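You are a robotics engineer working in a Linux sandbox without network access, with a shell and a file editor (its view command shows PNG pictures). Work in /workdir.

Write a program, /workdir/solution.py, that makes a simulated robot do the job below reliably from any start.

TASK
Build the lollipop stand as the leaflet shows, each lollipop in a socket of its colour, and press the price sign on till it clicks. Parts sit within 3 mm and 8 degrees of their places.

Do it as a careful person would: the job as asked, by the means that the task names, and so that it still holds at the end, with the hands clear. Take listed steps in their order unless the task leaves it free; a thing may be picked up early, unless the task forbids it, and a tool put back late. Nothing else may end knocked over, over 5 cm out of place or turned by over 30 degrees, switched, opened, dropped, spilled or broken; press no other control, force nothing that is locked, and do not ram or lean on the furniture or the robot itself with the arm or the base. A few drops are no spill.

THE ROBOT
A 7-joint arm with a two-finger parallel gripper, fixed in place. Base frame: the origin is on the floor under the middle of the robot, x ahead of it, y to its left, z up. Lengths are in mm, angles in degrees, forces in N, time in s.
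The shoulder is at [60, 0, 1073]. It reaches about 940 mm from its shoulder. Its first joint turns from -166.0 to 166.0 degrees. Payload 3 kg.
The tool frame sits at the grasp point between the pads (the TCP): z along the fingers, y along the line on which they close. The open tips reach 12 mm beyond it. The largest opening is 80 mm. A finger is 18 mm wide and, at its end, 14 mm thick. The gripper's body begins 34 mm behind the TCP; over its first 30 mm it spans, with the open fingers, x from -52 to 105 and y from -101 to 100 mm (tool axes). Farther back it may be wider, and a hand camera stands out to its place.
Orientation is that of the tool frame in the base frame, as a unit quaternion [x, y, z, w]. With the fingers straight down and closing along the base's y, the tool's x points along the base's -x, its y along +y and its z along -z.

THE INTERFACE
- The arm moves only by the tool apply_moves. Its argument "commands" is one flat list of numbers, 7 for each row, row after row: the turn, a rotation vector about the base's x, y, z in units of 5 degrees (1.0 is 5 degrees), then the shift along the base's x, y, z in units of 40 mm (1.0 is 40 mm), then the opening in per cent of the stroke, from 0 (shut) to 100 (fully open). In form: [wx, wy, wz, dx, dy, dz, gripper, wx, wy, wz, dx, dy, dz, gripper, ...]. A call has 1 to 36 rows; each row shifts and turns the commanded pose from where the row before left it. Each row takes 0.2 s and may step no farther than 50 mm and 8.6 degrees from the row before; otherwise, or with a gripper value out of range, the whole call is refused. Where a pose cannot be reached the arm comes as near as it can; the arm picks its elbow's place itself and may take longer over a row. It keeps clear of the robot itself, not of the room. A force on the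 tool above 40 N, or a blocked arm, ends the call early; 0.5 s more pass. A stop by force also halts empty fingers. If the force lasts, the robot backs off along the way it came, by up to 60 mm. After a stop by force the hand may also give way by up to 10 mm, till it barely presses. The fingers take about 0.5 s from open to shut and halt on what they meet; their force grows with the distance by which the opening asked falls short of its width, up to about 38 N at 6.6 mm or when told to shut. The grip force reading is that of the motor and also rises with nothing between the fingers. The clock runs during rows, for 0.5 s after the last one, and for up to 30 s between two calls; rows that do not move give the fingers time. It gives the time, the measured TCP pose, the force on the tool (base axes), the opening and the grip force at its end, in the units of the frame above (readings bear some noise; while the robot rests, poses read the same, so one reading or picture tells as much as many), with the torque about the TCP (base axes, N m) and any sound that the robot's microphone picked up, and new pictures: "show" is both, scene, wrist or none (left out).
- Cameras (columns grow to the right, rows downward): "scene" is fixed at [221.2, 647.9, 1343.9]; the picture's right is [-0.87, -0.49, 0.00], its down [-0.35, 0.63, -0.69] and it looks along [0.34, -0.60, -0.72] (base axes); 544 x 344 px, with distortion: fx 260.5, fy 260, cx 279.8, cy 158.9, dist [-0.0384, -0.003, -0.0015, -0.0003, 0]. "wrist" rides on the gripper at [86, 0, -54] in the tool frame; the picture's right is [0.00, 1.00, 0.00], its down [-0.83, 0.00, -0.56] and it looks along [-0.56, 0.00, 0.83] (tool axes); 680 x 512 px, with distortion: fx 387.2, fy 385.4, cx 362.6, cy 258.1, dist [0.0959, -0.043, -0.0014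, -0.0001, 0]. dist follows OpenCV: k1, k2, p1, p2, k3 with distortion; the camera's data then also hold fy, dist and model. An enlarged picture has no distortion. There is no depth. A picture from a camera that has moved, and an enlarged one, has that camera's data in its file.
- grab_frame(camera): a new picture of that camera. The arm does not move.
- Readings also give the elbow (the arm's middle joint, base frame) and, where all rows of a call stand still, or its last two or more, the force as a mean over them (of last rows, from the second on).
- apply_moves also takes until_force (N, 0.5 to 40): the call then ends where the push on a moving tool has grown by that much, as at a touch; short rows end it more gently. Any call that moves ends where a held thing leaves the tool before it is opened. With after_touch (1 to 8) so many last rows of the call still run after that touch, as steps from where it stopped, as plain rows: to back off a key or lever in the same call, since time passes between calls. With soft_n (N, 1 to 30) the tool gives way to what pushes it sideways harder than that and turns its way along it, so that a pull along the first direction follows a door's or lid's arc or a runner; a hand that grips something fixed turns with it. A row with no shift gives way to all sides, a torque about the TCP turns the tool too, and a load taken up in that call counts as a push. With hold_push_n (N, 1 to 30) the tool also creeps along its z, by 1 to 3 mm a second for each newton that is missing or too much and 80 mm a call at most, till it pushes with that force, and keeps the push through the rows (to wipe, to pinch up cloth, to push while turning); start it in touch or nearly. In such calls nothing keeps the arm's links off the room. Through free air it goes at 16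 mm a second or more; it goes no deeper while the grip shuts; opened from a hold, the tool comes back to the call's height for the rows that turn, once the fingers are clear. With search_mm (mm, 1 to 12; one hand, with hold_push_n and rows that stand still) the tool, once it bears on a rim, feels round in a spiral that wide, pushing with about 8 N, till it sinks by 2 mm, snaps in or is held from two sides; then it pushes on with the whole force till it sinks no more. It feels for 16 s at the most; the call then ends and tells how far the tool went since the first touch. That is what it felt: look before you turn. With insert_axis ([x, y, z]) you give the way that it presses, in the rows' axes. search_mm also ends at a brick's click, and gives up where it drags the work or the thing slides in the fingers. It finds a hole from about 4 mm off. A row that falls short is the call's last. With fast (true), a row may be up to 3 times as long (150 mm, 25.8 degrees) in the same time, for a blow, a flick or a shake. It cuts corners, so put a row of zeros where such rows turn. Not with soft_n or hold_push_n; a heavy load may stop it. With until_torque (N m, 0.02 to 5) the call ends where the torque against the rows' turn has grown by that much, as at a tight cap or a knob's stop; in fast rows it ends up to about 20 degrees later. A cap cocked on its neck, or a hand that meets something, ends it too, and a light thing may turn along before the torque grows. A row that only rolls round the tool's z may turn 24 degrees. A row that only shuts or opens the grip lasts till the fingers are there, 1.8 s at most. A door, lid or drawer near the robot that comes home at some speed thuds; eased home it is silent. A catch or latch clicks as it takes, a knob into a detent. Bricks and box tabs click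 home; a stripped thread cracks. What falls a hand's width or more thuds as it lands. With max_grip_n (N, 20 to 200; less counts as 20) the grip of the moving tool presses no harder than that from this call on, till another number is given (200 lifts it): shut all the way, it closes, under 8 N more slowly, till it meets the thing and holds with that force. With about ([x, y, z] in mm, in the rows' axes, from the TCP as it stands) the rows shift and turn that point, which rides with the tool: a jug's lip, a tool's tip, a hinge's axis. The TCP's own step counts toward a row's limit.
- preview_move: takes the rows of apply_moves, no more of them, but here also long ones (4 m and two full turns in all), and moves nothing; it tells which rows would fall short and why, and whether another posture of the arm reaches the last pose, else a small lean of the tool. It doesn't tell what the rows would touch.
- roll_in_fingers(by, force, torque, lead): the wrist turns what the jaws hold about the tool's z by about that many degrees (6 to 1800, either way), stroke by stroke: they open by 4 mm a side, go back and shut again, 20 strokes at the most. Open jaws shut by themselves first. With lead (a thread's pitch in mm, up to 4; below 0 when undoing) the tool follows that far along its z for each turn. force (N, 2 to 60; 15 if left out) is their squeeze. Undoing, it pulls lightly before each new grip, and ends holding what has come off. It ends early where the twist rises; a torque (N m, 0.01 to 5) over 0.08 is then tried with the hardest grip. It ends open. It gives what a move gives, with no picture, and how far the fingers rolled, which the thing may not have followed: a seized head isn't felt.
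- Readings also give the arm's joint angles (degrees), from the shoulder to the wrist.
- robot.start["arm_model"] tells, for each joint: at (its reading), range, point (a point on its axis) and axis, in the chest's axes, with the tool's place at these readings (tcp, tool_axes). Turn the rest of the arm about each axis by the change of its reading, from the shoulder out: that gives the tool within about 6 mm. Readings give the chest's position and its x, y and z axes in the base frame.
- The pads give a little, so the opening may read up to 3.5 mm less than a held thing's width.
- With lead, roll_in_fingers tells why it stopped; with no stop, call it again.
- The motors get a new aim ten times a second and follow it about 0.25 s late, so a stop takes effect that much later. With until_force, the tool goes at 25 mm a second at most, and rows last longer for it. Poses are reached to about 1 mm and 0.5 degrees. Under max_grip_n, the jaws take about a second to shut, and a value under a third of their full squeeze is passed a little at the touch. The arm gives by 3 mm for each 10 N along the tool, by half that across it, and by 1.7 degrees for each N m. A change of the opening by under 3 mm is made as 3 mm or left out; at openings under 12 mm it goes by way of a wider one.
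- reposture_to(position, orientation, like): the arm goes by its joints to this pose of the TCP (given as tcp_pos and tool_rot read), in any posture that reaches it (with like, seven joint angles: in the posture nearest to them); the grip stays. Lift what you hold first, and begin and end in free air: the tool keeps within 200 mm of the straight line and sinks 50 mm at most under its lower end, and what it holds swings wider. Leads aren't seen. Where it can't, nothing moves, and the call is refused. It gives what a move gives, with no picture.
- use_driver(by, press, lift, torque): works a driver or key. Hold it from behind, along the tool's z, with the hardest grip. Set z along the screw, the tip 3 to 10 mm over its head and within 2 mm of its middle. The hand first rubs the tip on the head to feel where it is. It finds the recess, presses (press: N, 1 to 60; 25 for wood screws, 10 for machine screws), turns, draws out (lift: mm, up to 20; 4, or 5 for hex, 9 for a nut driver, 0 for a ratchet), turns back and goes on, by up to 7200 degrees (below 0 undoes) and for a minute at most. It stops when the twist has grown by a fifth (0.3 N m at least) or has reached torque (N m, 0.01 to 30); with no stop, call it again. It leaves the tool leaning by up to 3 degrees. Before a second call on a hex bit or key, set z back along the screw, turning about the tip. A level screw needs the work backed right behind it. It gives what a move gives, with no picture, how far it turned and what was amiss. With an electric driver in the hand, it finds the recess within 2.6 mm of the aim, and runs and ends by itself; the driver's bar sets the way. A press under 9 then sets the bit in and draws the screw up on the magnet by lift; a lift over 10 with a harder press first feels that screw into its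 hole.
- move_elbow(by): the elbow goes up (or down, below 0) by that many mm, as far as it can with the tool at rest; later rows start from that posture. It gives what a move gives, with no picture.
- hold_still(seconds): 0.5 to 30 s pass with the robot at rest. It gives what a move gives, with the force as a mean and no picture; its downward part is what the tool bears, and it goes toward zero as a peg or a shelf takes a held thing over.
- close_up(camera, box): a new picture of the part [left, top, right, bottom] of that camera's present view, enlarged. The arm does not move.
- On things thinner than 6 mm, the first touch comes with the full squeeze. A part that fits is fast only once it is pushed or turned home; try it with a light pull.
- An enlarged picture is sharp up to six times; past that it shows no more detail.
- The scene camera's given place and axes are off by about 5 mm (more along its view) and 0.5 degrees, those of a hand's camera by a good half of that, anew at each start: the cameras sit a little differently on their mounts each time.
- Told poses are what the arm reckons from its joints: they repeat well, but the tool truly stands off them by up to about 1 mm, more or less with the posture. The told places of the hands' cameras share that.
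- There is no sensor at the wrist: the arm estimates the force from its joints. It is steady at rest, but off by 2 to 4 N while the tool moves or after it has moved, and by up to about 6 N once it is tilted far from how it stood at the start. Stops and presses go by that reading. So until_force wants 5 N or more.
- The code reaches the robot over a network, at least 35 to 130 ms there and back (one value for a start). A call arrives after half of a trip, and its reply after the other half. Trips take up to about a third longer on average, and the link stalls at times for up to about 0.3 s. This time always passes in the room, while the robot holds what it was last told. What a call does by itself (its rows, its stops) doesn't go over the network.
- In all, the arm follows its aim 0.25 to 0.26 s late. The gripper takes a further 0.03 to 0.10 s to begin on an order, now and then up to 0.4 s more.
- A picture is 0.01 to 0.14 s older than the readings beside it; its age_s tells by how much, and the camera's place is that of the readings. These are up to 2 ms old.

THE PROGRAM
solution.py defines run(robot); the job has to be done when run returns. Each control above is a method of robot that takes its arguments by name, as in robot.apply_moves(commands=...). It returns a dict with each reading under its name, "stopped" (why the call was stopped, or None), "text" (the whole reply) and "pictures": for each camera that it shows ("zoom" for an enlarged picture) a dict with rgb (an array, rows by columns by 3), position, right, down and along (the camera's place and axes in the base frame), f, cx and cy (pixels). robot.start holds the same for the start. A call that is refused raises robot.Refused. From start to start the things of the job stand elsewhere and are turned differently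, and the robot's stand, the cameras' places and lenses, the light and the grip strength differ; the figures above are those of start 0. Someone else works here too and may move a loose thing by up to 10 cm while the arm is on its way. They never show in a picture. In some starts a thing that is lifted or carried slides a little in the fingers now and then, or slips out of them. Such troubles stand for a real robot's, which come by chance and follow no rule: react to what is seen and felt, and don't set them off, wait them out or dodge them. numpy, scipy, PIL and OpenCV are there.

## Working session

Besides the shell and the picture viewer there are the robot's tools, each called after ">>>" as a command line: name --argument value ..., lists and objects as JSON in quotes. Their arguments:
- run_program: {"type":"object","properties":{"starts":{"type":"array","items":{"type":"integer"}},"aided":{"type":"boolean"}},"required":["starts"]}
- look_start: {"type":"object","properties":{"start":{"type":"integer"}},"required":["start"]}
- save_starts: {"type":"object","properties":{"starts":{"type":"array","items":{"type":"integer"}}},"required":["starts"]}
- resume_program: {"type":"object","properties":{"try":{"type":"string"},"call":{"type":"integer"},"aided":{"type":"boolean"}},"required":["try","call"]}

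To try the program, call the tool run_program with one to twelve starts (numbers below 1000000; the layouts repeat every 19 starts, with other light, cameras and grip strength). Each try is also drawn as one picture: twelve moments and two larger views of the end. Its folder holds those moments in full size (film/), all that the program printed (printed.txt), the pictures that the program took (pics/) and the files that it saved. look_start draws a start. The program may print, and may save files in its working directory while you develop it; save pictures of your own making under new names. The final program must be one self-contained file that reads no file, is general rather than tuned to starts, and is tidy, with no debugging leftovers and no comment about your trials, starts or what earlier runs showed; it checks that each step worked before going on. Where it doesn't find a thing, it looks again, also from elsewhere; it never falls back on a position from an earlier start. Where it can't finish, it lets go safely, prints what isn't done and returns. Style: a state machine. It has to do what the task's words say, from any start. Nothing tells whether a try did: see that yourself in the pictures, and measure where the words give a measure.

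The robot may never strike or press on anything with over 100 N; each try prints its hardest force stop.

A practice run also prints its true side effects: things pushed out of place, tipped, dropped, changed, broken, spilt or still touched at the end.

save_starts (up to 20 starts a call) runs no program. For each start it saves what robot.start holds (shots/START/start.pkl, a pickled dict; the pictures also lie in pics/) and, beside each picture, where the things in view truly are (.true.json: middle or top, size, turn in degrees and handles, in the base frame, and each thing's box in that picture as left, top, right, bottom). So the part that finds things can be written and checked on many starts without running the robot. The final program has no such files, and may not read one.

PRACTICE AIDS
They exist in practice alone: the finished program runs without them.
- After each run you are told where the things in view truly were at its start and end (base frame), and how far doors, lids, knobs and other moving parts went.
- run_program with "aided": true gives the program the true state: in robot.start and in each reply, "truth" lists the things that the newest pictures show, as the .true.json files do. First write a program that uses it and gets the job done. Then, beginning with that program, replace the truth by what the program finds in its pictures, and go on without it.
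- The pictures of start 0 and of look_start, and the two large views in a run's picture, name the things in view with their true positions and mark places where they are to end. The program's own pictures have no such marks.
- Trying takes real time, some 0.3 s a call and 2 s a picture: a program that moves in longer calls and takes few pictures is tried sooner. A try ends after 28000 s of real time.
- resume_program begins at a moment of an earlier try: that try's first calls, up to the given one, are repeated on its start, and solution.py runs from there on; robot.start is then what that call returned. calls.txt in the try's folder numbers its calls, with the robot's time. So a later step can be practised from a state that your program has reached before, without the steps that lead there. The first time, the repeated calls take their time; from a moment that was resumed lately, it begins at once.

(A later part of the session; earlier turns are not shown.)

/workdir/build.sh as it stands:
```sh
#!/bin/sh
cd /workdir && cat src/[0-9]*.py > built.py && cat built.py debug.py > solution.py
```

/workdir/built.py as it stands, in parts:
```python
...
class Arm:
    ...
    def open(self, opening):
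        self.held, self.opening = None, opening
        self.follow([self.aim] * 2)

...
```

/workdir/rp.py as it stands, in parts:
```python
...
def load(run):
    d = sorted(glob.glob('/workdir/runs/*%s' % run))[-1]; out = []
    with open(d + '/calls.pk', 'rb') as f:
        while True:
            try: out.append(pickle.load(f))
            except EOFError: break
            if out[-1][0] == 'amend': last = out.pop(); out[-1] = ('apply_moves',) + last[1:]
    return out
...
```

>>> run_program --starts '[89,70,88,90,91,92,93,94,95]'

```text
start 89: the program ran to its end; ended at 635 s after 443 calls; force stops 0; side effects: none; picture: runs/032_start89/film.png
truly, at the start (base frame, mm): lollipop stand foot middle [619.0, 548.0, 843.0], turned -111.0 degrees; large socket wheel middle [825.0, 449.0, 757.0], turned 16.0 degrees; square spacer middle [708.0, 285.0, 762.0], turned -44.0 degrees; small socket wheel middle [831.0, 244.0, 757.0], turned -86.0 degrees; strawberry lollipop middle [418.0, 505.0, 790.0], turned 174.0 degrees; apple lollipop middle [456.0, 383.0, 790.0], turned 174.0 degrees; strawberry lollipop middle [373.0, 568.0, 790.0], turned 174.0 degrees; apple lollipop middle [412.0, 447.0, 790.0], turned 174.0 degrees; strawberry lollipop middle [354.0, 395.0, 790.0], turned 174.0 degrees; apple lollipop middle [475.0, 556.0, 790.0], turned 174.0 degrees; strawberry lollipop middle [463.0, 443.0, 790.0], turned 174.0 degrees; apple lollipop middle [366.0, 512.0, 790.0], turned 174.0 degrees; mango lollipop middle [404.0, 389.0, 790.0], turned 174.0 degrees; mango lollipop middle [425.0, 562.0, 790.0], turned 174.0 degrees; mango lollipop middle [360.0, 453.0, 790.0], turned 174.0 degrees; mango lollipop middle [470.0, 499.0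, 790.0], turned 174.0 degrees
truly, at the end (base frame, mm): lollipop stand foot middle [589.0, 515.0, 843.0], turned 39.0 degrees; large socket wheel middle [589.0, 515.0, 779.0], turned -141.0 degrees; small socket wheel middle [589.0, 515.0, 859.0], turned -53.0 degrees; strawberry lollipop middle [647.0, 561.0, 811.0], turned -37.0 degrees; apple lollipop middle [599.0, 586.0, 811.0], turned -111.0 degrees; strawberry lollipop middle [532.0, 472.0, 811.0], turned 105.0 degrees; apple lollipop middle [663.0, 508.0, 811.0], turned -23.0 degrees; strawberry lollipop middle [546.0, 572.0, 811.0], turned -156.0 degrees; apple lollipop middle [519.0, 524.0, 811.0], turned 0.0 degrees; strawberry lollipop middle [636.0, 459.0, 811.0], turned 144.0 degrees; apple lollipop middle [582.0, 444.0, 811.0], turned -81.0 degrees; mango lollipop middle [568.0, 546.0, 891.0], turned -164.0 degrees; mango lollipop middle [621.0, 539.0, 891.0], turned -154.0 degrees; mango lollipop middle [614.0, 486.0, 891.0], turned -152.0 degrees; mango lollipop middle [560.0, 494.0, 891.0], turned -167.0 degrees; price sign middle [589.0, 515.0, 968.0], turned -141.0 degrees
The stand is built, and its sign has clicked.
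setbacks 0 real 1228 cpu 63

start 70: the program ran to its end; ended at 654 s after 446 calls; force stops 0; side effects: none; picture: runs/032_start70/film.png
truly, at the start (base frame, mm): lollipop stand foot middle [619.0, 548.0, 843.0], turned -111.0 degrees; large socket wheel middle [825.0, 449.0, 757.0], turned 16.0 degrees; square spacer middle [708.0, 285.0, 762.0], turned -44.0 degrees; small socket wheel middle [831.0, 244.0, 757.0], turned -86.0 degrees; strawberry lollipop middle [418.0, 505.0, 790.0], turned 174.0 degrees; apple lollipop middle [456.0, 383.0, 790.0], turned 174.0 degrees; strawberry lollipop middle [373.0, 568.0, 790.0], turned 174.0 degrees; apple lollipop middle [412.0, 447.0, 790.0], turned 174.0 degrees; strawberry lollipop middle [354.0, 395.0, 790.0], turned 174.0 degrees; apple lollipop middle [475.0, 556.0, 790.0], turned 174.0 degrees; strawberry lollipop middle [463.0, 443.0, 790.0], turned 174.0 degrees; apple lollipop middle [366.0, 512.0, 790.0], turned 174.0 degrees; mango lollipop middle [404.0, 389.0, 790.0], turned 174.0 degrees; mango lollipop middle [425.0, 562.0, 790.0], turned 174.0 degrees; mango lollipop middle [360.0, 453.0, 790.0], turned 174.0 degrees; mango lollipop middle [470.0, 499.0, 790.0], turned 174.0 degrees
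truly, at the end (base frame, mm): lollipop stand foot middle [588.0, 516.0, 843.0], turned 39.0 degrees; large socket wheel middle [588.0, 517.0, 779.0], turned -141.0 degrees; small socket wheel middle [588.0, 517.0, 859.0], turned 39.0 degrees; strawberry lollipop middle [646.0, 562.0, 811.0], turned -36.0 degrees; apple lollipop middle [582.0, 445.0, 811.0], turned 99.0 degrees; strawberry lollipop middle [533.0, 471.0, 811.0], turned 30.0 degrees; apple lollipop middle [598.0, 588.0, 811.0], turned 9.0 degrees; strawberry lollipop middle [545.0, 572.0, 811.0], turned -66.0 degrees; apple lollipop middle [517.0, 526.0, 811.0], turned 179.0 degrees; strawberry lollipop middle [635.0, 459.0, 811.0], turned -96.0 degrees; apple lollipop middle [661.0, 509.0, 811.0], turned -136.0 degrees; mango lollipop middle [565.0, 544.0, 891.0], turned -102.0 degrees; mango lollipop middle [559.0, 494.0, 891.0], turned -165.0 degrees; mango lollipop middle [619.0, 539.0, 891.0], turned 140.0 degrees; mango lollipop middle [612.0, 486.0, 891.0], turned -104.0 degrees; price sign middle [588.0, 516.0, 968.0], turned -141.0 degrees
The stand is built, and its sign has clicked.
setbacks 0 real 1241 cpu 64

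start 88: the program ran to its end; ended at 509 s after 378 calls; force stops 0; side effects: none; picture: runs/032_start88/film.png
truly, at the start (base frame, mm): lollipop stand foot middle [282.0, 649.0, 843.0], turned -76.0 degrees; large socket wheel middle [505.0, 653.0, 757.0], turned 6.0 degrees; square spacer middle [375.0, 540.0, 762.0], turned -19.0 degrees; small socket wheel middle [589.0, 446.0, 757.0], turned 24.0 degrees; strawberry lollipop middle [89.0, 488.0, 790.0], turned 179.0 degrees; apple lollipop middle [138.0, 371.0, 790.0], turned 179.0 degrees; strawberry lollipop middle [37.0, 546.0, 790.0], turned 179.0 degrees; apple lollipop middle [88.0, 430.0, 790.0], turned 179.0 degrees; strawberry lollipop middle [36.0, 373.0, 790.0], turned 179.0 degrees; apple lollipop middle [140.0, 545.0, 790.0], turned 179.0 degrees; strawberry lollipop middle [139.0, 431.0, 790.0], turned 179.0 degrees; apple lollipop middle [36.0, 490.0, 790.0], turned 179.0 degrees; mango lollipop middle [86.0, 371.0, 790.0], turned 179.0 degrees; mango lollipop middle [89.0, 546.0, 790.0], turned 179.0 degrees; mango lollipop middle [36.0, 431.0, 790.0], turned 179.0 degrees; mango lollipop middle [141.0, 488.0, 790.0], turned 179.0 degrees
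truly, at the end (base frame, mm): lollipop stand foot middle [282.0, 649.0, 843.0], turned -76.0 degrees; large socket wheel middle [282.0, 649.0, 779.0], turned 15.0 degrees; small socket wheel middle [282.0, 649.0, 859.0], turned 13.0 degrees; strawberry lollipop middle [213.0, 631.0, 811.0], turned 103.0 degrees; apple lollipop middle [319.0, 713.0, 811.0], turned 148.0 degrees; strawberry lollipop middle [301.0, 581.0, 811.0], turned 89.0 degrees; apple lollipop middle [220.0, 686.0, 811.0], turned -122.0 degrees; strawberry lollipop middle [265.0, 720.0, 811.0], turned -166.0 degrees; apple lollipop middle [247.0, 586.0, 811.0], turned 163.0 degrees; strawberry lollipop middle [353.0, 669.0, 811.0], turned -75.0 degrees; apple lollipop middle [344.0, 613.0, 811.0], turned 146.0 degrees; mango lollipop middle [272.0, 685.0, 891.0], turned -168.0 degrees; mango lollipop middle [292.0, 611.0, 891.0], turned 160.0 degrees; mango lollipop middle [321.0, 657.0, 891.0], turned -141.0 degrees; mango lollipop middle [244.0, 639.0, 891.0], turned 118.0 degrees; price sign middle [282.0, 649.0, 968.0], turned -165.0 degrees
The stand is built, and its sign has clicked.
setbacks 0 real 958 cpu 37

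start 90: the program ran to its end; ended at 561 s after 378 calls; force stops 0; side effects: none; picture: runs/032_start90/film.png
truly, at the start (base frame, mm): lollipop stand foot middle [328.0, 450.0, 843.0], turned -132.0 degrees; large socket wheel middle [567.0, 365.0, 757.0], turned -9.0 degrees; square spacer middle [311.0, 304.0, 762.0], turned 9.0 degrees; small socket wheel middle [513.0, 181.0, 757.0], turned -39.0 degrees; strawberry lollipop middle [171.0, 654.0, 790.0], turned 155.0 degrees; apple lollipop middle [166.0, 526.0, 790.0], turned 154.0 degrees; strawberry lollipop middle [149.0, 728.0, 790.0], turned 155.0 degrees; apple lollipop middle [146.0, 601.0, 790.0], turned 155.0 degrees; strawberry lollipop middle [74.0, 571.0, 790.0], turned 155.0 degrees; apple lollipop middle [241.0, 683.0, 790.0], turned 154.0 degrees; strawberry lollipop middle [193.0, 581.0, 790.0], turned 154.0 degrees; apple lollipop middle [124.0, 678.0, 790.0], turned 155.0 degrees; mango lollipop middle [119.0, 549.0, 790.0], turned 155.0 degrees; mango lollipop middle [196.0, 706.0, 790.0], turned 155.0 degrees; mango lollipop middle [99.0, 624.0, 790.0], turned 155.0 degrees; mango lollipop middle [218.0, 631.0, 790.0], turned 155.0 degrees
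truly, at the end (base frame, mm): lollipop stand foot middle [328.0, 450.0, 843.0], turned -132.0 degrees; large socket wheel middle [327.0, 451.0, 779.0], turned -41.0 degrees; small socket wheel middle [327.0, 450.0, 859.0], turned -42.0 degrees; strawberry lollipop middle [382.0, 405.0, 811.0], turned 145.0 degrees; strawberry lollipop middle [280.0, 396.0, 811.0], turned 98.0 degrees; apple lollipop middle [400.0, 457.0, 811.0], turned 104.0 degrees; strawberry lollipop middle [375.0, 507.0, 811.0], turned 124.0 degrees; apple lollipop middle [334.0, 379.0, 811.0], turned -171.0 degrees; strawberry lollipop middle [274.0, 500.0, 811.0], turned -114.0 degrees; apple lollipop middle [256.0, 447.0, 811.0], turned 98.0 degrees; mango lollipop middle [355.0, 479.0, 891.0], turned 129.0 degrees; mango lollipop middle [303.0, 424.0, 891.0], turned 129.0 degrees; mango lollipop middle [300.0, 477.0, 891.0], turned 22.0 degrees; mango lollipop middle [358.0, 425.0, 891.0], turned -173.0 degrees; price sign middle [328.0, 450.0, 968.0], turned -131.0 degrees; leaflet middle [416.0, 748.0, 873.0], turned -35.0 degrees
The stand is built, and its sign has clicked.
setbacks 0 real 1062 cpu 51

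start 91: the program ran to its end; ended at 567 s after 410 calls; force stops 0; side effects: none; picture: runs/032_start91/film.png
truly, at the start (base frame, mm): lollipop stand foot middle [510.0, 582.0, 843.0], turned -22.0 degrees; large socket wheel middle [652.0, 390.0, 757.0], turned 147.0 degrees; square spacer middle [558.0, 265.0, 762.0], turned -88.0 degrees; small socket wheel middle [690.0, 182.0, 757.0], turned 60.0 degrees; strawberry lollipop middle [318.0, 654.0, 790.0], turned 136.0 degrees; apple lollipop middle [273.0, 534.0, 790.0], turned 136.0 degrees; strawberry lollipop middle [320.0, 731.0, 790.0], turned 136.0 degrees; apple lollipop middle [277.0, 612.0, 790.0], turned 136.0 degrees; strawberry lollipop middle [200.0, 606.0, 790.0], turned 136.0 degrees; apple lollipop middle [394.0, 660.0, 790.0], turned 136.0 degrees; strawberry lollipop middle [315.0, 578.0, 790.0], turned 136.0 degrees; apple lollipop middle [281.0, 692.0, 790.0], turned 136.0 degrees; mango lollipop middle [235.0, 570.0, 790.0], turned 136.0 degrees; mango lollipop middle [358.0, 695.0, 790.0], turned 136.0 degrees; mango lollipop middle [240.0, 648.0, 790.0], turned 136.0 degrees; mango lollipop middle [355.0, 618.0, 790.0], turned 136.0 degrees
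truly, at the end (base frame, mm): lollipop stand foot middle [468.0, 541.0, 843.0], turned -22.0 degrees; large socket wheel middle [468.0, 541.0, 779.0], turned -115.0 degrees; square spacer middle [468.0, 540.0, 819.0], turned -112.0 degrees; small socket wheel middle [468.0, 541.0, 859.0], turned 157.0 degrees; strawberry lollipop middle [404.0, 572.0, 811.0], turned 53.0 degrees; apple lollipop middle [537.0, 566.0, 811.0], turned 155.0 degrees; strawberry lollipop middle [437.0, 474.0, 811.0], turned 126.0 degrees; strawberry lollipop middle [500.0, 607.0, 811.0], turned 156.0 degrees; apple lollipop middle [398.0, 516.0, 811.0], turned 93.0 degrees; strawberry lollipop middle [532.0, 512.0, 811.0], turned 170.0 degrees; apple lollipop middle [492.0, 475.0, 811.0], turned 127.0 degrees; mango lollipop middle [483.0, 577.0, 891.0], turned 68.0 degrees; mango lollipop middle [433.0, 557.0, 891.0], turned 51.0 degrees; mango lollipop middle [504.0, 528.0, 891.0], turned 158.0 degrees; mango lollipop middle [455.0, 506.0, 891.0], turned -142.0 degrees; price sign middle [468.0, 541.0, 968.0], turned -109.0 degrees
The stand is built, and its sign has clicked.
setbacks 0 real 1069 cpu 47

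start 92: the program ran to its end; ended at 588 s after 416 calls; force stops 0; side effects: none; picture: runs/032_start92/film.png
truly, at the start (base frame, mm): lollipop stand foot middle [465.0, 492.0, 843.0], turned -171.0 degrees; large socket wheel middle [741.0, 533.0, 757.0], turned -113.0 degrees; square spacer middle [540.0, 706.0, 762.0], turned -140.0 degrees; small socket wheel middle [818.0, 339.0, 757.0], turned 131.0 degrees; strawberry lollipop middle [290.0, 471.0, 790.0], turned 172.0 degrees; apple lollipop middle [324.0, 348.0, 790.0], turned 172.0 degrees; strawberry lollipop middle [246.0, 535.0, 790.0], turned 172.0 degrees; apple lollipop middle [282.0, 413.0, 790.0], turned 172.0 degrees; strawberry lollipop middle [222.0, 363.0, 790.0], turned 172.0 degrees; apple lollipop middle [347.0, 520.0, 790.0], turned 172.0 degrees; strawberry lollipop middle [332.0, 408.0, 790.0], turned 172.0 degrees; apple lollipop middle [237.0, 479.0, 790.0], turned 172.0 degrees; mango lollipop middle [272.0, 355.0, 790.0], turned 172.0 degrees; mango lollipop middle [297.0, 528.0, 790.0], turned 172.0 degrees; mango lollipop middle [230.0, 420.0, 790.0], turned 172.0 degrees; mango lollipop middle [341.0, 464.0, 790.0], turned 172.0 degrees
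truly, at the end (base frame, mm): lollipop stand foot middle [465.0, 492.0, 843.0], turned -171.0 degrees; large socket wheel middle [465.0, 492.0, 779.0], turned -81.0 degrees; small socket wheel middle [465.0, 492.0, 859.0], turned -172.0 degrees; strawberry lollipop middle [477.0, 422.0, 811.0], turned -163.0 degrees; apple lollipop middle [509.0, 551.0, 811.0], turned -114.0 degrees; strawberry lollipop middle [395.0, 482.0, 811.0], turned 76.0 degrees; strawberry lollipop middle [536.0, 505.0, 811.0], turned 175.0 degrees; apple lollipop middle [422.0, 433.0, 811.0], turned -106.0 degrees; strawberry lollipop middle [456.0, 564.0, 811.0], turned -71.0 degrees; apple lollipop middle [408.0, 536.0, 811.0], turned -117.0 degrees; mango lollipop middle [503.0, 500.0, 891.0], turned 115.0 degrees; mango lollipop middle [427.0, 487.0, 891.0], turned 57.0 degrees; mango lollipop middle [459.0, 531.0, 891.0], turned -153.0 degrees; mango lollipop middle [473.0, 455.0, 891.0], turned 85.0 degrees; price sign middle [465.0, 492.0, 968.0], turned -168.0 degrees; lollipop block middle [284.0, 442.0, 752.0], turned -8.0 degrees
The stand is built, and its sign has clicked.
setbacks 0 real 1107 cpu 42

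start 93: the program ran to its end; ended at 511 s after 374 calls; force stops 0; side effects: none; picture: runs/032_start93/film.png
truly, at the start (base frame, mm): lollipop stand foot middle [674.0, -4.0, 843.0], turned 62.0 degrees; large socket wheel middle [875.0, -168.0, 757.0], turned -58.0 degrees; square spacer middle [763.0, -90.0, 762.0], turned -112.0 degrees; small socket wheel middle [749.0, -289.0, 757.0], turned 96.0 degrees; strawberry lollipop middle [607.0, 182.0, 790.0], turned 128.0 degrees; apple lollipop middle [546.0, 71.0, 790.0], turned 128.0 degrees; strawberry lollipop middle [621.0, 259.0, 790.0], turned 128.0 degrees; apple lollipop middle [561.0, 147.0, 790.0], turned 128.0 degrees; strawberry lollipop middle [483.0, 152.0, 790.0], turned 128.0 degrees; apple lollipop middle [683.0, 177.0, 790.0], turned 128.0 degrees; strawberry lollipop middle [594.0, 108.0, 790.0], turned 128.0 degrees; apple lollipop middle [576.0, 225.0, 790.0], turned 128.0 degrees; mango lollipop middle [514.0, 112.0, 790.0], turned 128.0 degrees; mango lollipop middle [653.0, 218.0, 790.0], turned 128.0 degrees; mango lollipop middle [530.0, 188.0, 790.0], turned 128.0 degrees; mango lollipop middle [639.0, 141.0, 790.0], turned 128.0 degrees
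truly, at the end (base frame, mm): lollipop stand foot middle [674.0, -4.0, 843.0], turned 62.0 degrees; large socket wheel middle [674.0, -4.0, 779.0], turned -27.0 degrees; square spacer middle [673.0, -4.0, 819.0], turned -27.0 degrees; small socket wheel middle [674.0, -4.0, 859.0], turned 64.0 degrees; strawberry lollipop middle [642.0, -67.0, 811.0], turned 159.0 degrees; apple lollipop middle [744.0, 17.0, 811.0], turned 98.0 degrees; strawberry lollipop middle [611.0, 30.0, 811.0], turned 52.0 degrees; apple lollipop middle [697.0, -72.0, 811.0], turned -156.0 degrees; strawberry lollipop middle [739.0, -36.0, 811.0], turned 142.0 degrees; apple lollipop middle [604.0, -27.0, 811.0], turned 22.0 degrees; strawberry lollipop middle [709.0, 61.0, 811.0], turned -106.0 degrees; apple lollipop middle [654.0, 65.0, 811.0], turned -156.0 degrees; mango lollipop middle [710.0, -21.0, 891.0], turned 51.0 degrees; mango lollipop middle [642.0, 12.0, 891.0], turned 52.0 degrees; mango lollipop middle [692.0, 30.0, 891.0], turned 175.0 degrees; mango lollipop middle [658.0, -40.0, 891.0], turned 83.0 degrees
The stand is built, and its sign has clicked.
setbacks 0 real 957 cpu 37

start 94: the program ran to its end; ended at 610 s after 414 calls; force stops 0; side effects: none; picture: runs/032_start94/film.png
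truly, at the start (base frame, mm): lollipop stand foot middle [553.0, 514.0, 843.0], turned 170.0 degrees; large socket wheel middle [763.0, 537.0, 757.0], turned 90.0 degrees; square spacer middle [559.0, 671.0, 762.0], turned 99.0 degrees; small socket wheel middle [830.0, 321.0, 757.0], turned -176.0 degrees; strawberry lollipop middle [364.0, 649.0, 790.0], turned -177.0 degrees; apple lollipop middle [420.0, 534.0, 790.0], turned -177.0 degrees; strawberry lollipop middle [309.0, 704.0, 790.0], turned -177.0 degrees; apple lollipop middle [366.0, 591.0, 790.0], turned -177.0 degrees; strawberry lollipop middle [317.0, 531.0, 790.0], turned -177.0 degrees; apple lollipop middle [412.0, 708.0, 790.0], turned -177.0 degrees; strawberry lollipop middle [417.0, 595.0, 790.0], turned -177.0 degrees; apple lollipop middle [311.0, 648.0, 790.0], turned -177.0 degrees; mango lollipop middle [367.0, 532.0, 790.0], turned -177.0 degrees; mango lollipop middle [361.0, 707.0, 790.0], turned -177.0 degrees; mango lollipop middle [314.0, 589.0, 790.0], turned -177.0 degrees; mango lollipop middle [416.0, 651.0, 790.0], turned -177.0 degrees
truly, at the end (base frame, mm): lollipop stand foot middle [554.0, 515.0, 843.0], turned 21.0 degrees; large socket wheel middle [554.0, 514.0, 779.0], turned 20.0 degrees; square spacer middle [554.0, 515.0, 819.0], turned 20.0 degrees; small socket wheel middle [554.0, 515.0, 859.0], turned -158.0 degrees; strawberry lollipop middle [488.0, 490.0, 811.0], turned 117.0 degrees; apple lollipop middle [621.0, 485.0, 811.0], turned 171.0 degrees; strawberry lollipop middle [530.0, 583.0, 811.0], turned 25.0 degrees; apple lollipop middle [489.0, 546.0, 811.0], turned 70.0 degrees; strawberry lollipop middle [622.0, 539.0, 811.0], turned 114.0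 degrees; apple lollipop middle [523.0, 451.0, 811.0], turned 170.0 degrees; strawberry lollipop middle [579.0, 449.0, 811.0], turned 27.0 degrees; apple lollipop middle [583.0, 581.0, 811.0], turned 9.0 degrees; mango lollipop middle [591.0, 530.0, 891.0], turned 112.0 degrees; mango lollipop middle [518.0, 499.0, 891.0], turned 114.0 degrees; mango lollipop middle [569.0, 481.0, 891.0], turned 172.0 degrees; price sign middle [554.0, 515.0, 968.0], turned -160.0 degrees
The stand is built, and its sign has clicked.
setbacks 0 real 1150 cpu 52

start 95: the program ran to its end; ended at 578 s after 409 calls; force stops 0; side effects: none; picture: runs/032_start95/film.png
truly, at the start (base frame, mm): lollipop stand foot middle [685.0, 361.0, 843.0], turned 47.0 degrees; large socket wheel middle [862.0, 221.0, 757.0], turned 53.0 degrees; square spacer middle [532.0, 267.0, 762.0], turned -26.0 degrees; small socket wheel middle [749.0, 63.0, 757.0], turned -32.0 degrees; strawberry lollipop middle [472.0, 427.0, 790.0], turned 127.0 degrees; apple lollipop middle [408.0, 316.0, 790.0], turned 127.0 degrees; strawberry lollipop middle [487.0, 503.0, 790.0], turned 127.0 degrees; apple lollipop middle [425.0, 392.0, 790.0], turned 127.0 degrees; strawberry lollipop middle [348.0, 399.0, 790.0], turned 127.0 degrees; apple lollipop middle [548.0, 421.0, 790.0], turned 127.0 degrees; strawberry lollipop middle [457.0, 352.0, 790.0], turned 127.0 degrees; apple lollipop middle [441.0, 470.0, 790.0], turned 127.0 degrees; mango lollipop middle [377.0, 358.0, 790.0], turned 127.0 degrees; mango lollipop middle [518.0, 461.0, 790.0], turned 127.0 degrees; mango lollipop middle [394.0, 434.0, 790.0], turned 127.0 degrees; mango lollipop middle [503.0, 385.0,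 790.0], turned 127.0 degrees
truly, at the end (base frame, mm): lollipop stand foot middle [650.0, 325.0, 843.0], turned 47.0 degrees; large socket wheel middle [650.0, 325.0, 779.0], turned 46.0 degrees; square spacer middle [651.0, 325.0, 819.0], turned -44.0 degrees; small socket wheel middle [651.0, 325.0, 859.0], turned 47.0 degrees; strawberry lollipop middle [600.0, 374.0, 811.0], turned 31.0 degrees; apple lollipop middle [724.0, 326.0, 811.0], turned 166.0 degrees; strawberry lollipop middle [599.0, 272.0, 811.0], turned 96.0 degrees; strawberry lollipop middle [701.0, 376.0, 811.0], turned 123.0 degrees; apple lollipop middle [578.0, 325.0, 811.0], turned -174.0 degrees; strawberry lollipop middle [703.0, 274.0, 811.0], turned 157.0 degrees; apple lollipop middle [651.0, 255.0, 811.0], turned 113.0 degrees; mango lollipop middle [679.0, 353.0, 891.0], turned 121.0 degrees; mango lollipop middle [626.0, 298.0, 891.0], turned 93.0 degrees; mango lollipop middle [680.0, 300.0, 891.0], turned -175.0 degrees; mango lollipop middle [624.0, 352.0, 891.0], turned 98.0 degrees; price sign middle [650.0, 325.0, 968.0], turned -133.0 degrees
The stand is built, and its sign has clicked.
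setbacks 0 real 1114 cpu 44
```

```bash
cd /workdir && python - <<'E'
import re
for run in ('031','032'):
    L=[l.split() for l in open(f'runs/{run}_start89/calls.txt') if re.match(r'\d+ ',l)]
    s=''.join({'apply_moves':'a','reposture_to':'R','grab_frame':'g','close_up':'z'}.get(l[3],'?') for l in L)
    print(run)
    for i in range(0,len(s),110): print(i+1,s[i:i+110])
E
grep -n "== PICK" runs/032_start89/log.txt
```

```text
031
1 aRzzRgRgRgRgRgRgRgRgzRgzRgagaaaaaaaaaagRgRagaaaaaRgaaaaaaaRgRagaaaaaRgagaagaaaaRgRgagaaaaaRgaaaaagRgagaaaaaRga
111 gzaaaaaagRgagaaaaaRgagzaaaaaagRgagaaaaaRgagzaaaaaagRgagaaaaaRgagzaaaaaagRgagaaaaaRgagzaaaaaagRgagaaaaaRgagzaaa
221 aaagRgagaaaaaaaaaagRgagaaaaaRgagzaaaaaagRgagaaaaaRgagzaaaaaagRgagaaaaaRgagaaaaaagRgRagaaaaaRgagaagaaaaRgRgRaga
331 aaaaRgagzaaaaaagRgagaaaaaRgagzaaaaaagRgagaaaaaRgagzaaaaaagRgagaaaaaRgagzaaaaaagRgagaaaaaRgagaaaaaaRRgRaaaaaaRg
441 Rg
032
1 aRzzRgRgRgRgRgRgRgRgzRgzRgagaaaaaaaaaagRgRagaaaaaRgaaaaaRggRagaaaaaRgagaagaaaaRgRgagaaaaaRgaaaaagRgagaaaaaRgag
111 zaaaaaagRgagaaaaaRgagzaaaaaagRgagaaaaaRgagzaaaaaagRgagaaaaaRgagzaaaaaagRgagaaaaaRgagzaaaaaagRgagaaaaaRgagzaaaa
221 aagRgagaaaaaaaaaagRgagaaaaaRgagzaaaaaagRgagaaaaaRgagzaaaaaagRgagaaaaaRgagaaaaaagRgRagaaaaaRgagaagaaaaRgRgRagaa
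331 aaaRgagzaaaaaagRgagaaaaaRgagzaaaaaagRgagaaaaaRgagzaaaaaagRgagaaaaaRgagzaaaaaagRgagaaaaaRgagaaaaaaaRRgRaaaaaaaR
441 gRg
33:== PICK cpu 17 ('foot', 'cost 4.0', 'table')
58:== PICK cpu 19 ('large wheel', 'cost 4.5', 'table')
86:== PICK cpu 20 ('large wheel', 'cost 6.7', 'slot')
126:== PICK cpu 22 ('price sign', 'cost 7.6', 'table')
157:== PICK cpu 28 ('red lollipop', 'cost 5.2', 'slot')
193:== PICK cpu 32 ('green lollipop', 'cost 4.0', 'slot')
228:== PICK cpu 36 ('green lollipop', 'cost 2.0', 'slot')
265:== PICK cpu 41 ('red lollipop', 'cost 3.4', 'slot')
303:== PICK cpu 45 ('red lollipop', 'cost 2.6', 'slot')
341:== PICK cpu 48 ('green lollipop', 'cost 3.9', 'slot')
379:== PICK cpu 51 ('foot', 'cost 0.0', 'table')
403:== PICK cpu 52 ('green lollipop', 'cost 4.2', 'slot')
441:== PICK cpu 53 ('red lollipop', 'cost 2.7', 'slot')
477:== PICK cpu 54 ('spacer', 'cost 1.4', 'slot')
513:== PICK cpu 55 ('small wheel', 'cost 8.9', 'slot')
551:== PICK cpu 57 ('yellow lollipop', 'cost 7.9', 'slot')
588:== PICK cpu 58 ('yellow lollipop', 'cost 2.7', 'slot')
628:== PICK cpu 60 ('yellow lollipop', 'cost 2.0', 'slot')
666:== PICK cpu 61 ('yellow lollipop', 'cost 3.6', 'slot')
705:== PICK cpu 62 ('price sign', 'cost 6.5', 'slot')
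```

```bash
cd /workdir && sed -n 58,90p runs/032_start89/log.txt | cut -c1-170; sed -n 50,62p runs/031_start89/calls.txt; ls runs/031_start89/pics | grep json | sed -n 18,30p | while read f; do python -c "
import json;j=json.load(open('runs/031_start89/pics/$f'));print('$f',j['position'],j['along'])"; done
```

```text
== PICK cpu 19 ('large wheel', 'cost 4.5', 'table')
 #40 repos 0 t=60.2 712.4 380.6 1070.3 F 0.5 -0.8 0.1 w 35.9 q 30 33 0 74 -0 63 0  
 #41 grab_frame
 #42 repos 0 t=61.6 756.6 428.2 1069.8 F 1.2 0.1 0.7 w 35.9 q 32 41 0 65 -8 53 21  
 #43 apply 6 t=63.4 757.1 428.2 855.8 F 0.3 -0.3 1.1 w 33.0 q 33 55 -1 72 -10 32 25  
 #44 grab_frame
    refit large wheel s0.88 n526 at 826.2 448.1 741.1 d -0.0 -0.0 0.0 0.0 0.0 0.0
 #45 apply 1 t=64.3 756.7 428.0 855.4 F 0.2 -0.6 0.4 w 33.0 q 33 55 -1 72 -10 32 25  
 #46 apply 19 t=68.7 756.7 428.7 764.4 F -0.1 0.6 1.5 w 33.0 q 33 66 -2 66 -10 27 26  
 #47 apply 2 t=69.8 756.7 428.7 764.3 F -0.3 0.4 1.5 w 13.8 q 33 66 -2 66 -10 27 26  
 #48 apply 4 t=71.2 756.0 428.4 794.7 F 0.0 1.4 -1.3 w 14.0 q 33 62 -2 69 -10 28 25  
 #49 apply 7 t=73.3 756.9 428.7 1070.7 F -0.6 0.7 -0.8 w 14.0 q 32 41 0 65 -8 54 21  
== CARRY cpu 19 
 #50 repos 0 t=75.0 717.5 428.8 1069.9 F -0.3 1.5 0.1 w 13.8 q 33 33 -1 79 7 47 -17  
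 #51 grab_frame
    refit_grip large wheel s0.74 n376 at 767.9 479.8 1045.7 d 0.5 -0.1 0.6 -0.0 0.2 -0.0
    refit_grip large wheel s0.74 n376 at 767.9 479.8 1045.7 d 0.5 -0.1 0.6 -0.0 0.2 -0.0
== PLACE cpu 19 
 #52 apply 7 t=77.2 717.6 428.5 793.6 F 0.8 1.2 -0.5 w 13.8 q 31 56 2 82 8 20 -20  
 #53 apply 23 t=82.5 717.2 428.6 764.3 F -0.4 -0.2 0.7 w 14.0 q 31 60 3 80 8 19 -21 stopped in row 23: the force on the tool changed by as much as was asked; the commande
 #54 apply 2 t=83.7 717.2 428.6 764.2 F -0.5 0.0 1.2 w 34.1 q 31 60 3 80 8 18 -21  
 #55 apply 3 t=84.8 717.5 428.0 788.8 F -0.6 0.7 0.0 w 34.1 q 31 56 3 82 8 20 -20  
 #56 apply 8 t=87.0 717.2 428.2 1070.0 F 0.4 1.4 -0.3 w 34.1 q 31 32 2 80 5 46 -16  
== CHECK cpu 19 
 #57 repos 0 t=88.2 659.0 405.5 1070.7 F 1.1 -0.1 0.4 w 34.1 q 35 26 -1 85 1 59 -0  
 #58 grab_frame
    refresh foot s0.89 n95 at 588.0 515.4 739.2 d -0.6 -0.2 -0.6 -0.1 -0.0 0.1
== CHOOSE cpu 19 
== PICK cpu 20 ('large wheel', 'cost 6.7', 'slot')
 #59 grab_frame
    refresh foot s0.89 n97 at 588.8 516.1 738.8 d 0.9 0.7 -0.4 -0.1 0.0 0.1
 #60 repos 0 t=91.3 768.6 407.6 1070.7 F -1.2 1.6 0.8 w 34.1 q 23 49 2 50 28 70 -73  
 #61 apply 6 t=93.2 768.9 407.1 855.4 F -2.0 1.2 1.2 w 34.1 q 24 61 3 60 32 50 -84  
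50 75.4 s reposture_to
51 75.4 s grab_frame
52 77.7 s apply_moves
53 82.8 s apply_moves
54 84.4 s apply_moves
55 85.5 s apply_moves
56 87.7 s apply_moves
57 88.6 s apply_moves
58 89.3 s apply_moves
59 90.7 s reposture_to
60 90.8 s grab_frame
61 93.4 s reposture_to
62 95.9 s apply_moves
047_wrist.json [552.6, 425.5, 1103.6] [0.2608, 0.6733, -0.6918]
050_wrist.json [629.8, 332.1, 1108.1] [0.6045, 0.3499, -0.7157]
053_wrist.json [660.7, 402.3, 872.6] [0.8023, 0.2241, -0.5533]
062_wrist.json [647.4, 357.0, 1088.0] [0.5864, 0.5944, -0.5504]
073_wrist.json [580.2, 352.7, 1109.4] [0.5791, 0.3921, -0.7147]
077_wrist.json [769.1, 307.1, 858.5] [-0.0041, 0.9008, -0.4342]
086_wrist.json [660.2, 358.5, 1073.2] [-0.3772, 0.8203, -0.43]
088_wrist.json [661.6, 357.7, 1019.3] [-0.3757, 0.8209, -0.4302]
091_wrist.json [658.2, 356.1, 960.8] [-0.3571, 0.8286, -0.4312]
099_wrist.json [483.7, 414.5, 1124.5] [0.4058, 0.391, -0.8261]
101_wrist.json [681.9, 360.1, 1123.2] [-0.5414, 0.1763, -0.8221]
103_wrist.json [683.1, 361.0, 908.9] [-0.5413, 0.1774, -0.822]
112_wrist.json [667.3, 300.4, 1123.5] [-0.3818, 0.4203, -0.8232]
```

```bash
cd /workdir && sed -i "s/fell short of its aim ({self.stopped})\")/fell short of its aim ({self.stopped or 'no reason given'})\")/" src/55_arm.py && ./build.sh && cp built.py solution.py && diff final_v7.py solution.py; awk 'length>100' solution.py | wc -l; python -c "import solution" && sed -n 1,30p solution.py && grep -n -i "start [0-9]\|trial\|earlier run\|runs/" solution.py
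```

```text
1551c1551
<         raise Setback(f"the hand fell short of its aim ({self.stopped})")
---
>         raise Setback(f"the hand fell short of its aim ({self.stopped or 'no reason given'})")
1574c1574
<             raise Setback(f"the arm fell short of its aim ({self.stopped})")
---
>             raise Setback(f"the arm fell short of its aim ({self.stopped or 'no reason given'})")
0
"""Builds the lollipop stand: wheels, lollipops, spacer and price sign on the foot's pole.

Lengths are in mm and angles in degrees. A pose is a 4x4 matrix, in the base frame unless
its name or comment says otherwise. Things are found by fitting the edges of their shapes
to pictures of the wrist camera; `Job` at the end of the file is the state machine.
"""
import copy
import itertools
from collections import Counter, namedtuple
from dataclasses import dataclass
from enum import Enum
from functools import lru_cache, partial

import cv2
import numpy as np
from numpy.linalg import inv, norm
from scipy.ndimage import gaussian_filter1d
from scipy.spatial import ConvexHull, cKDTree
from scipy.spatial.transform import Rotation

# ---------------------------------------------------------------------------- geometry

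UP = np.array([0.0, 0.0, 1.0])


def unit(vectors):
    return vectors / (norm(vectors, axis=-1, keepdims=True) + 1e-12)


def frame(rotation, position):
```

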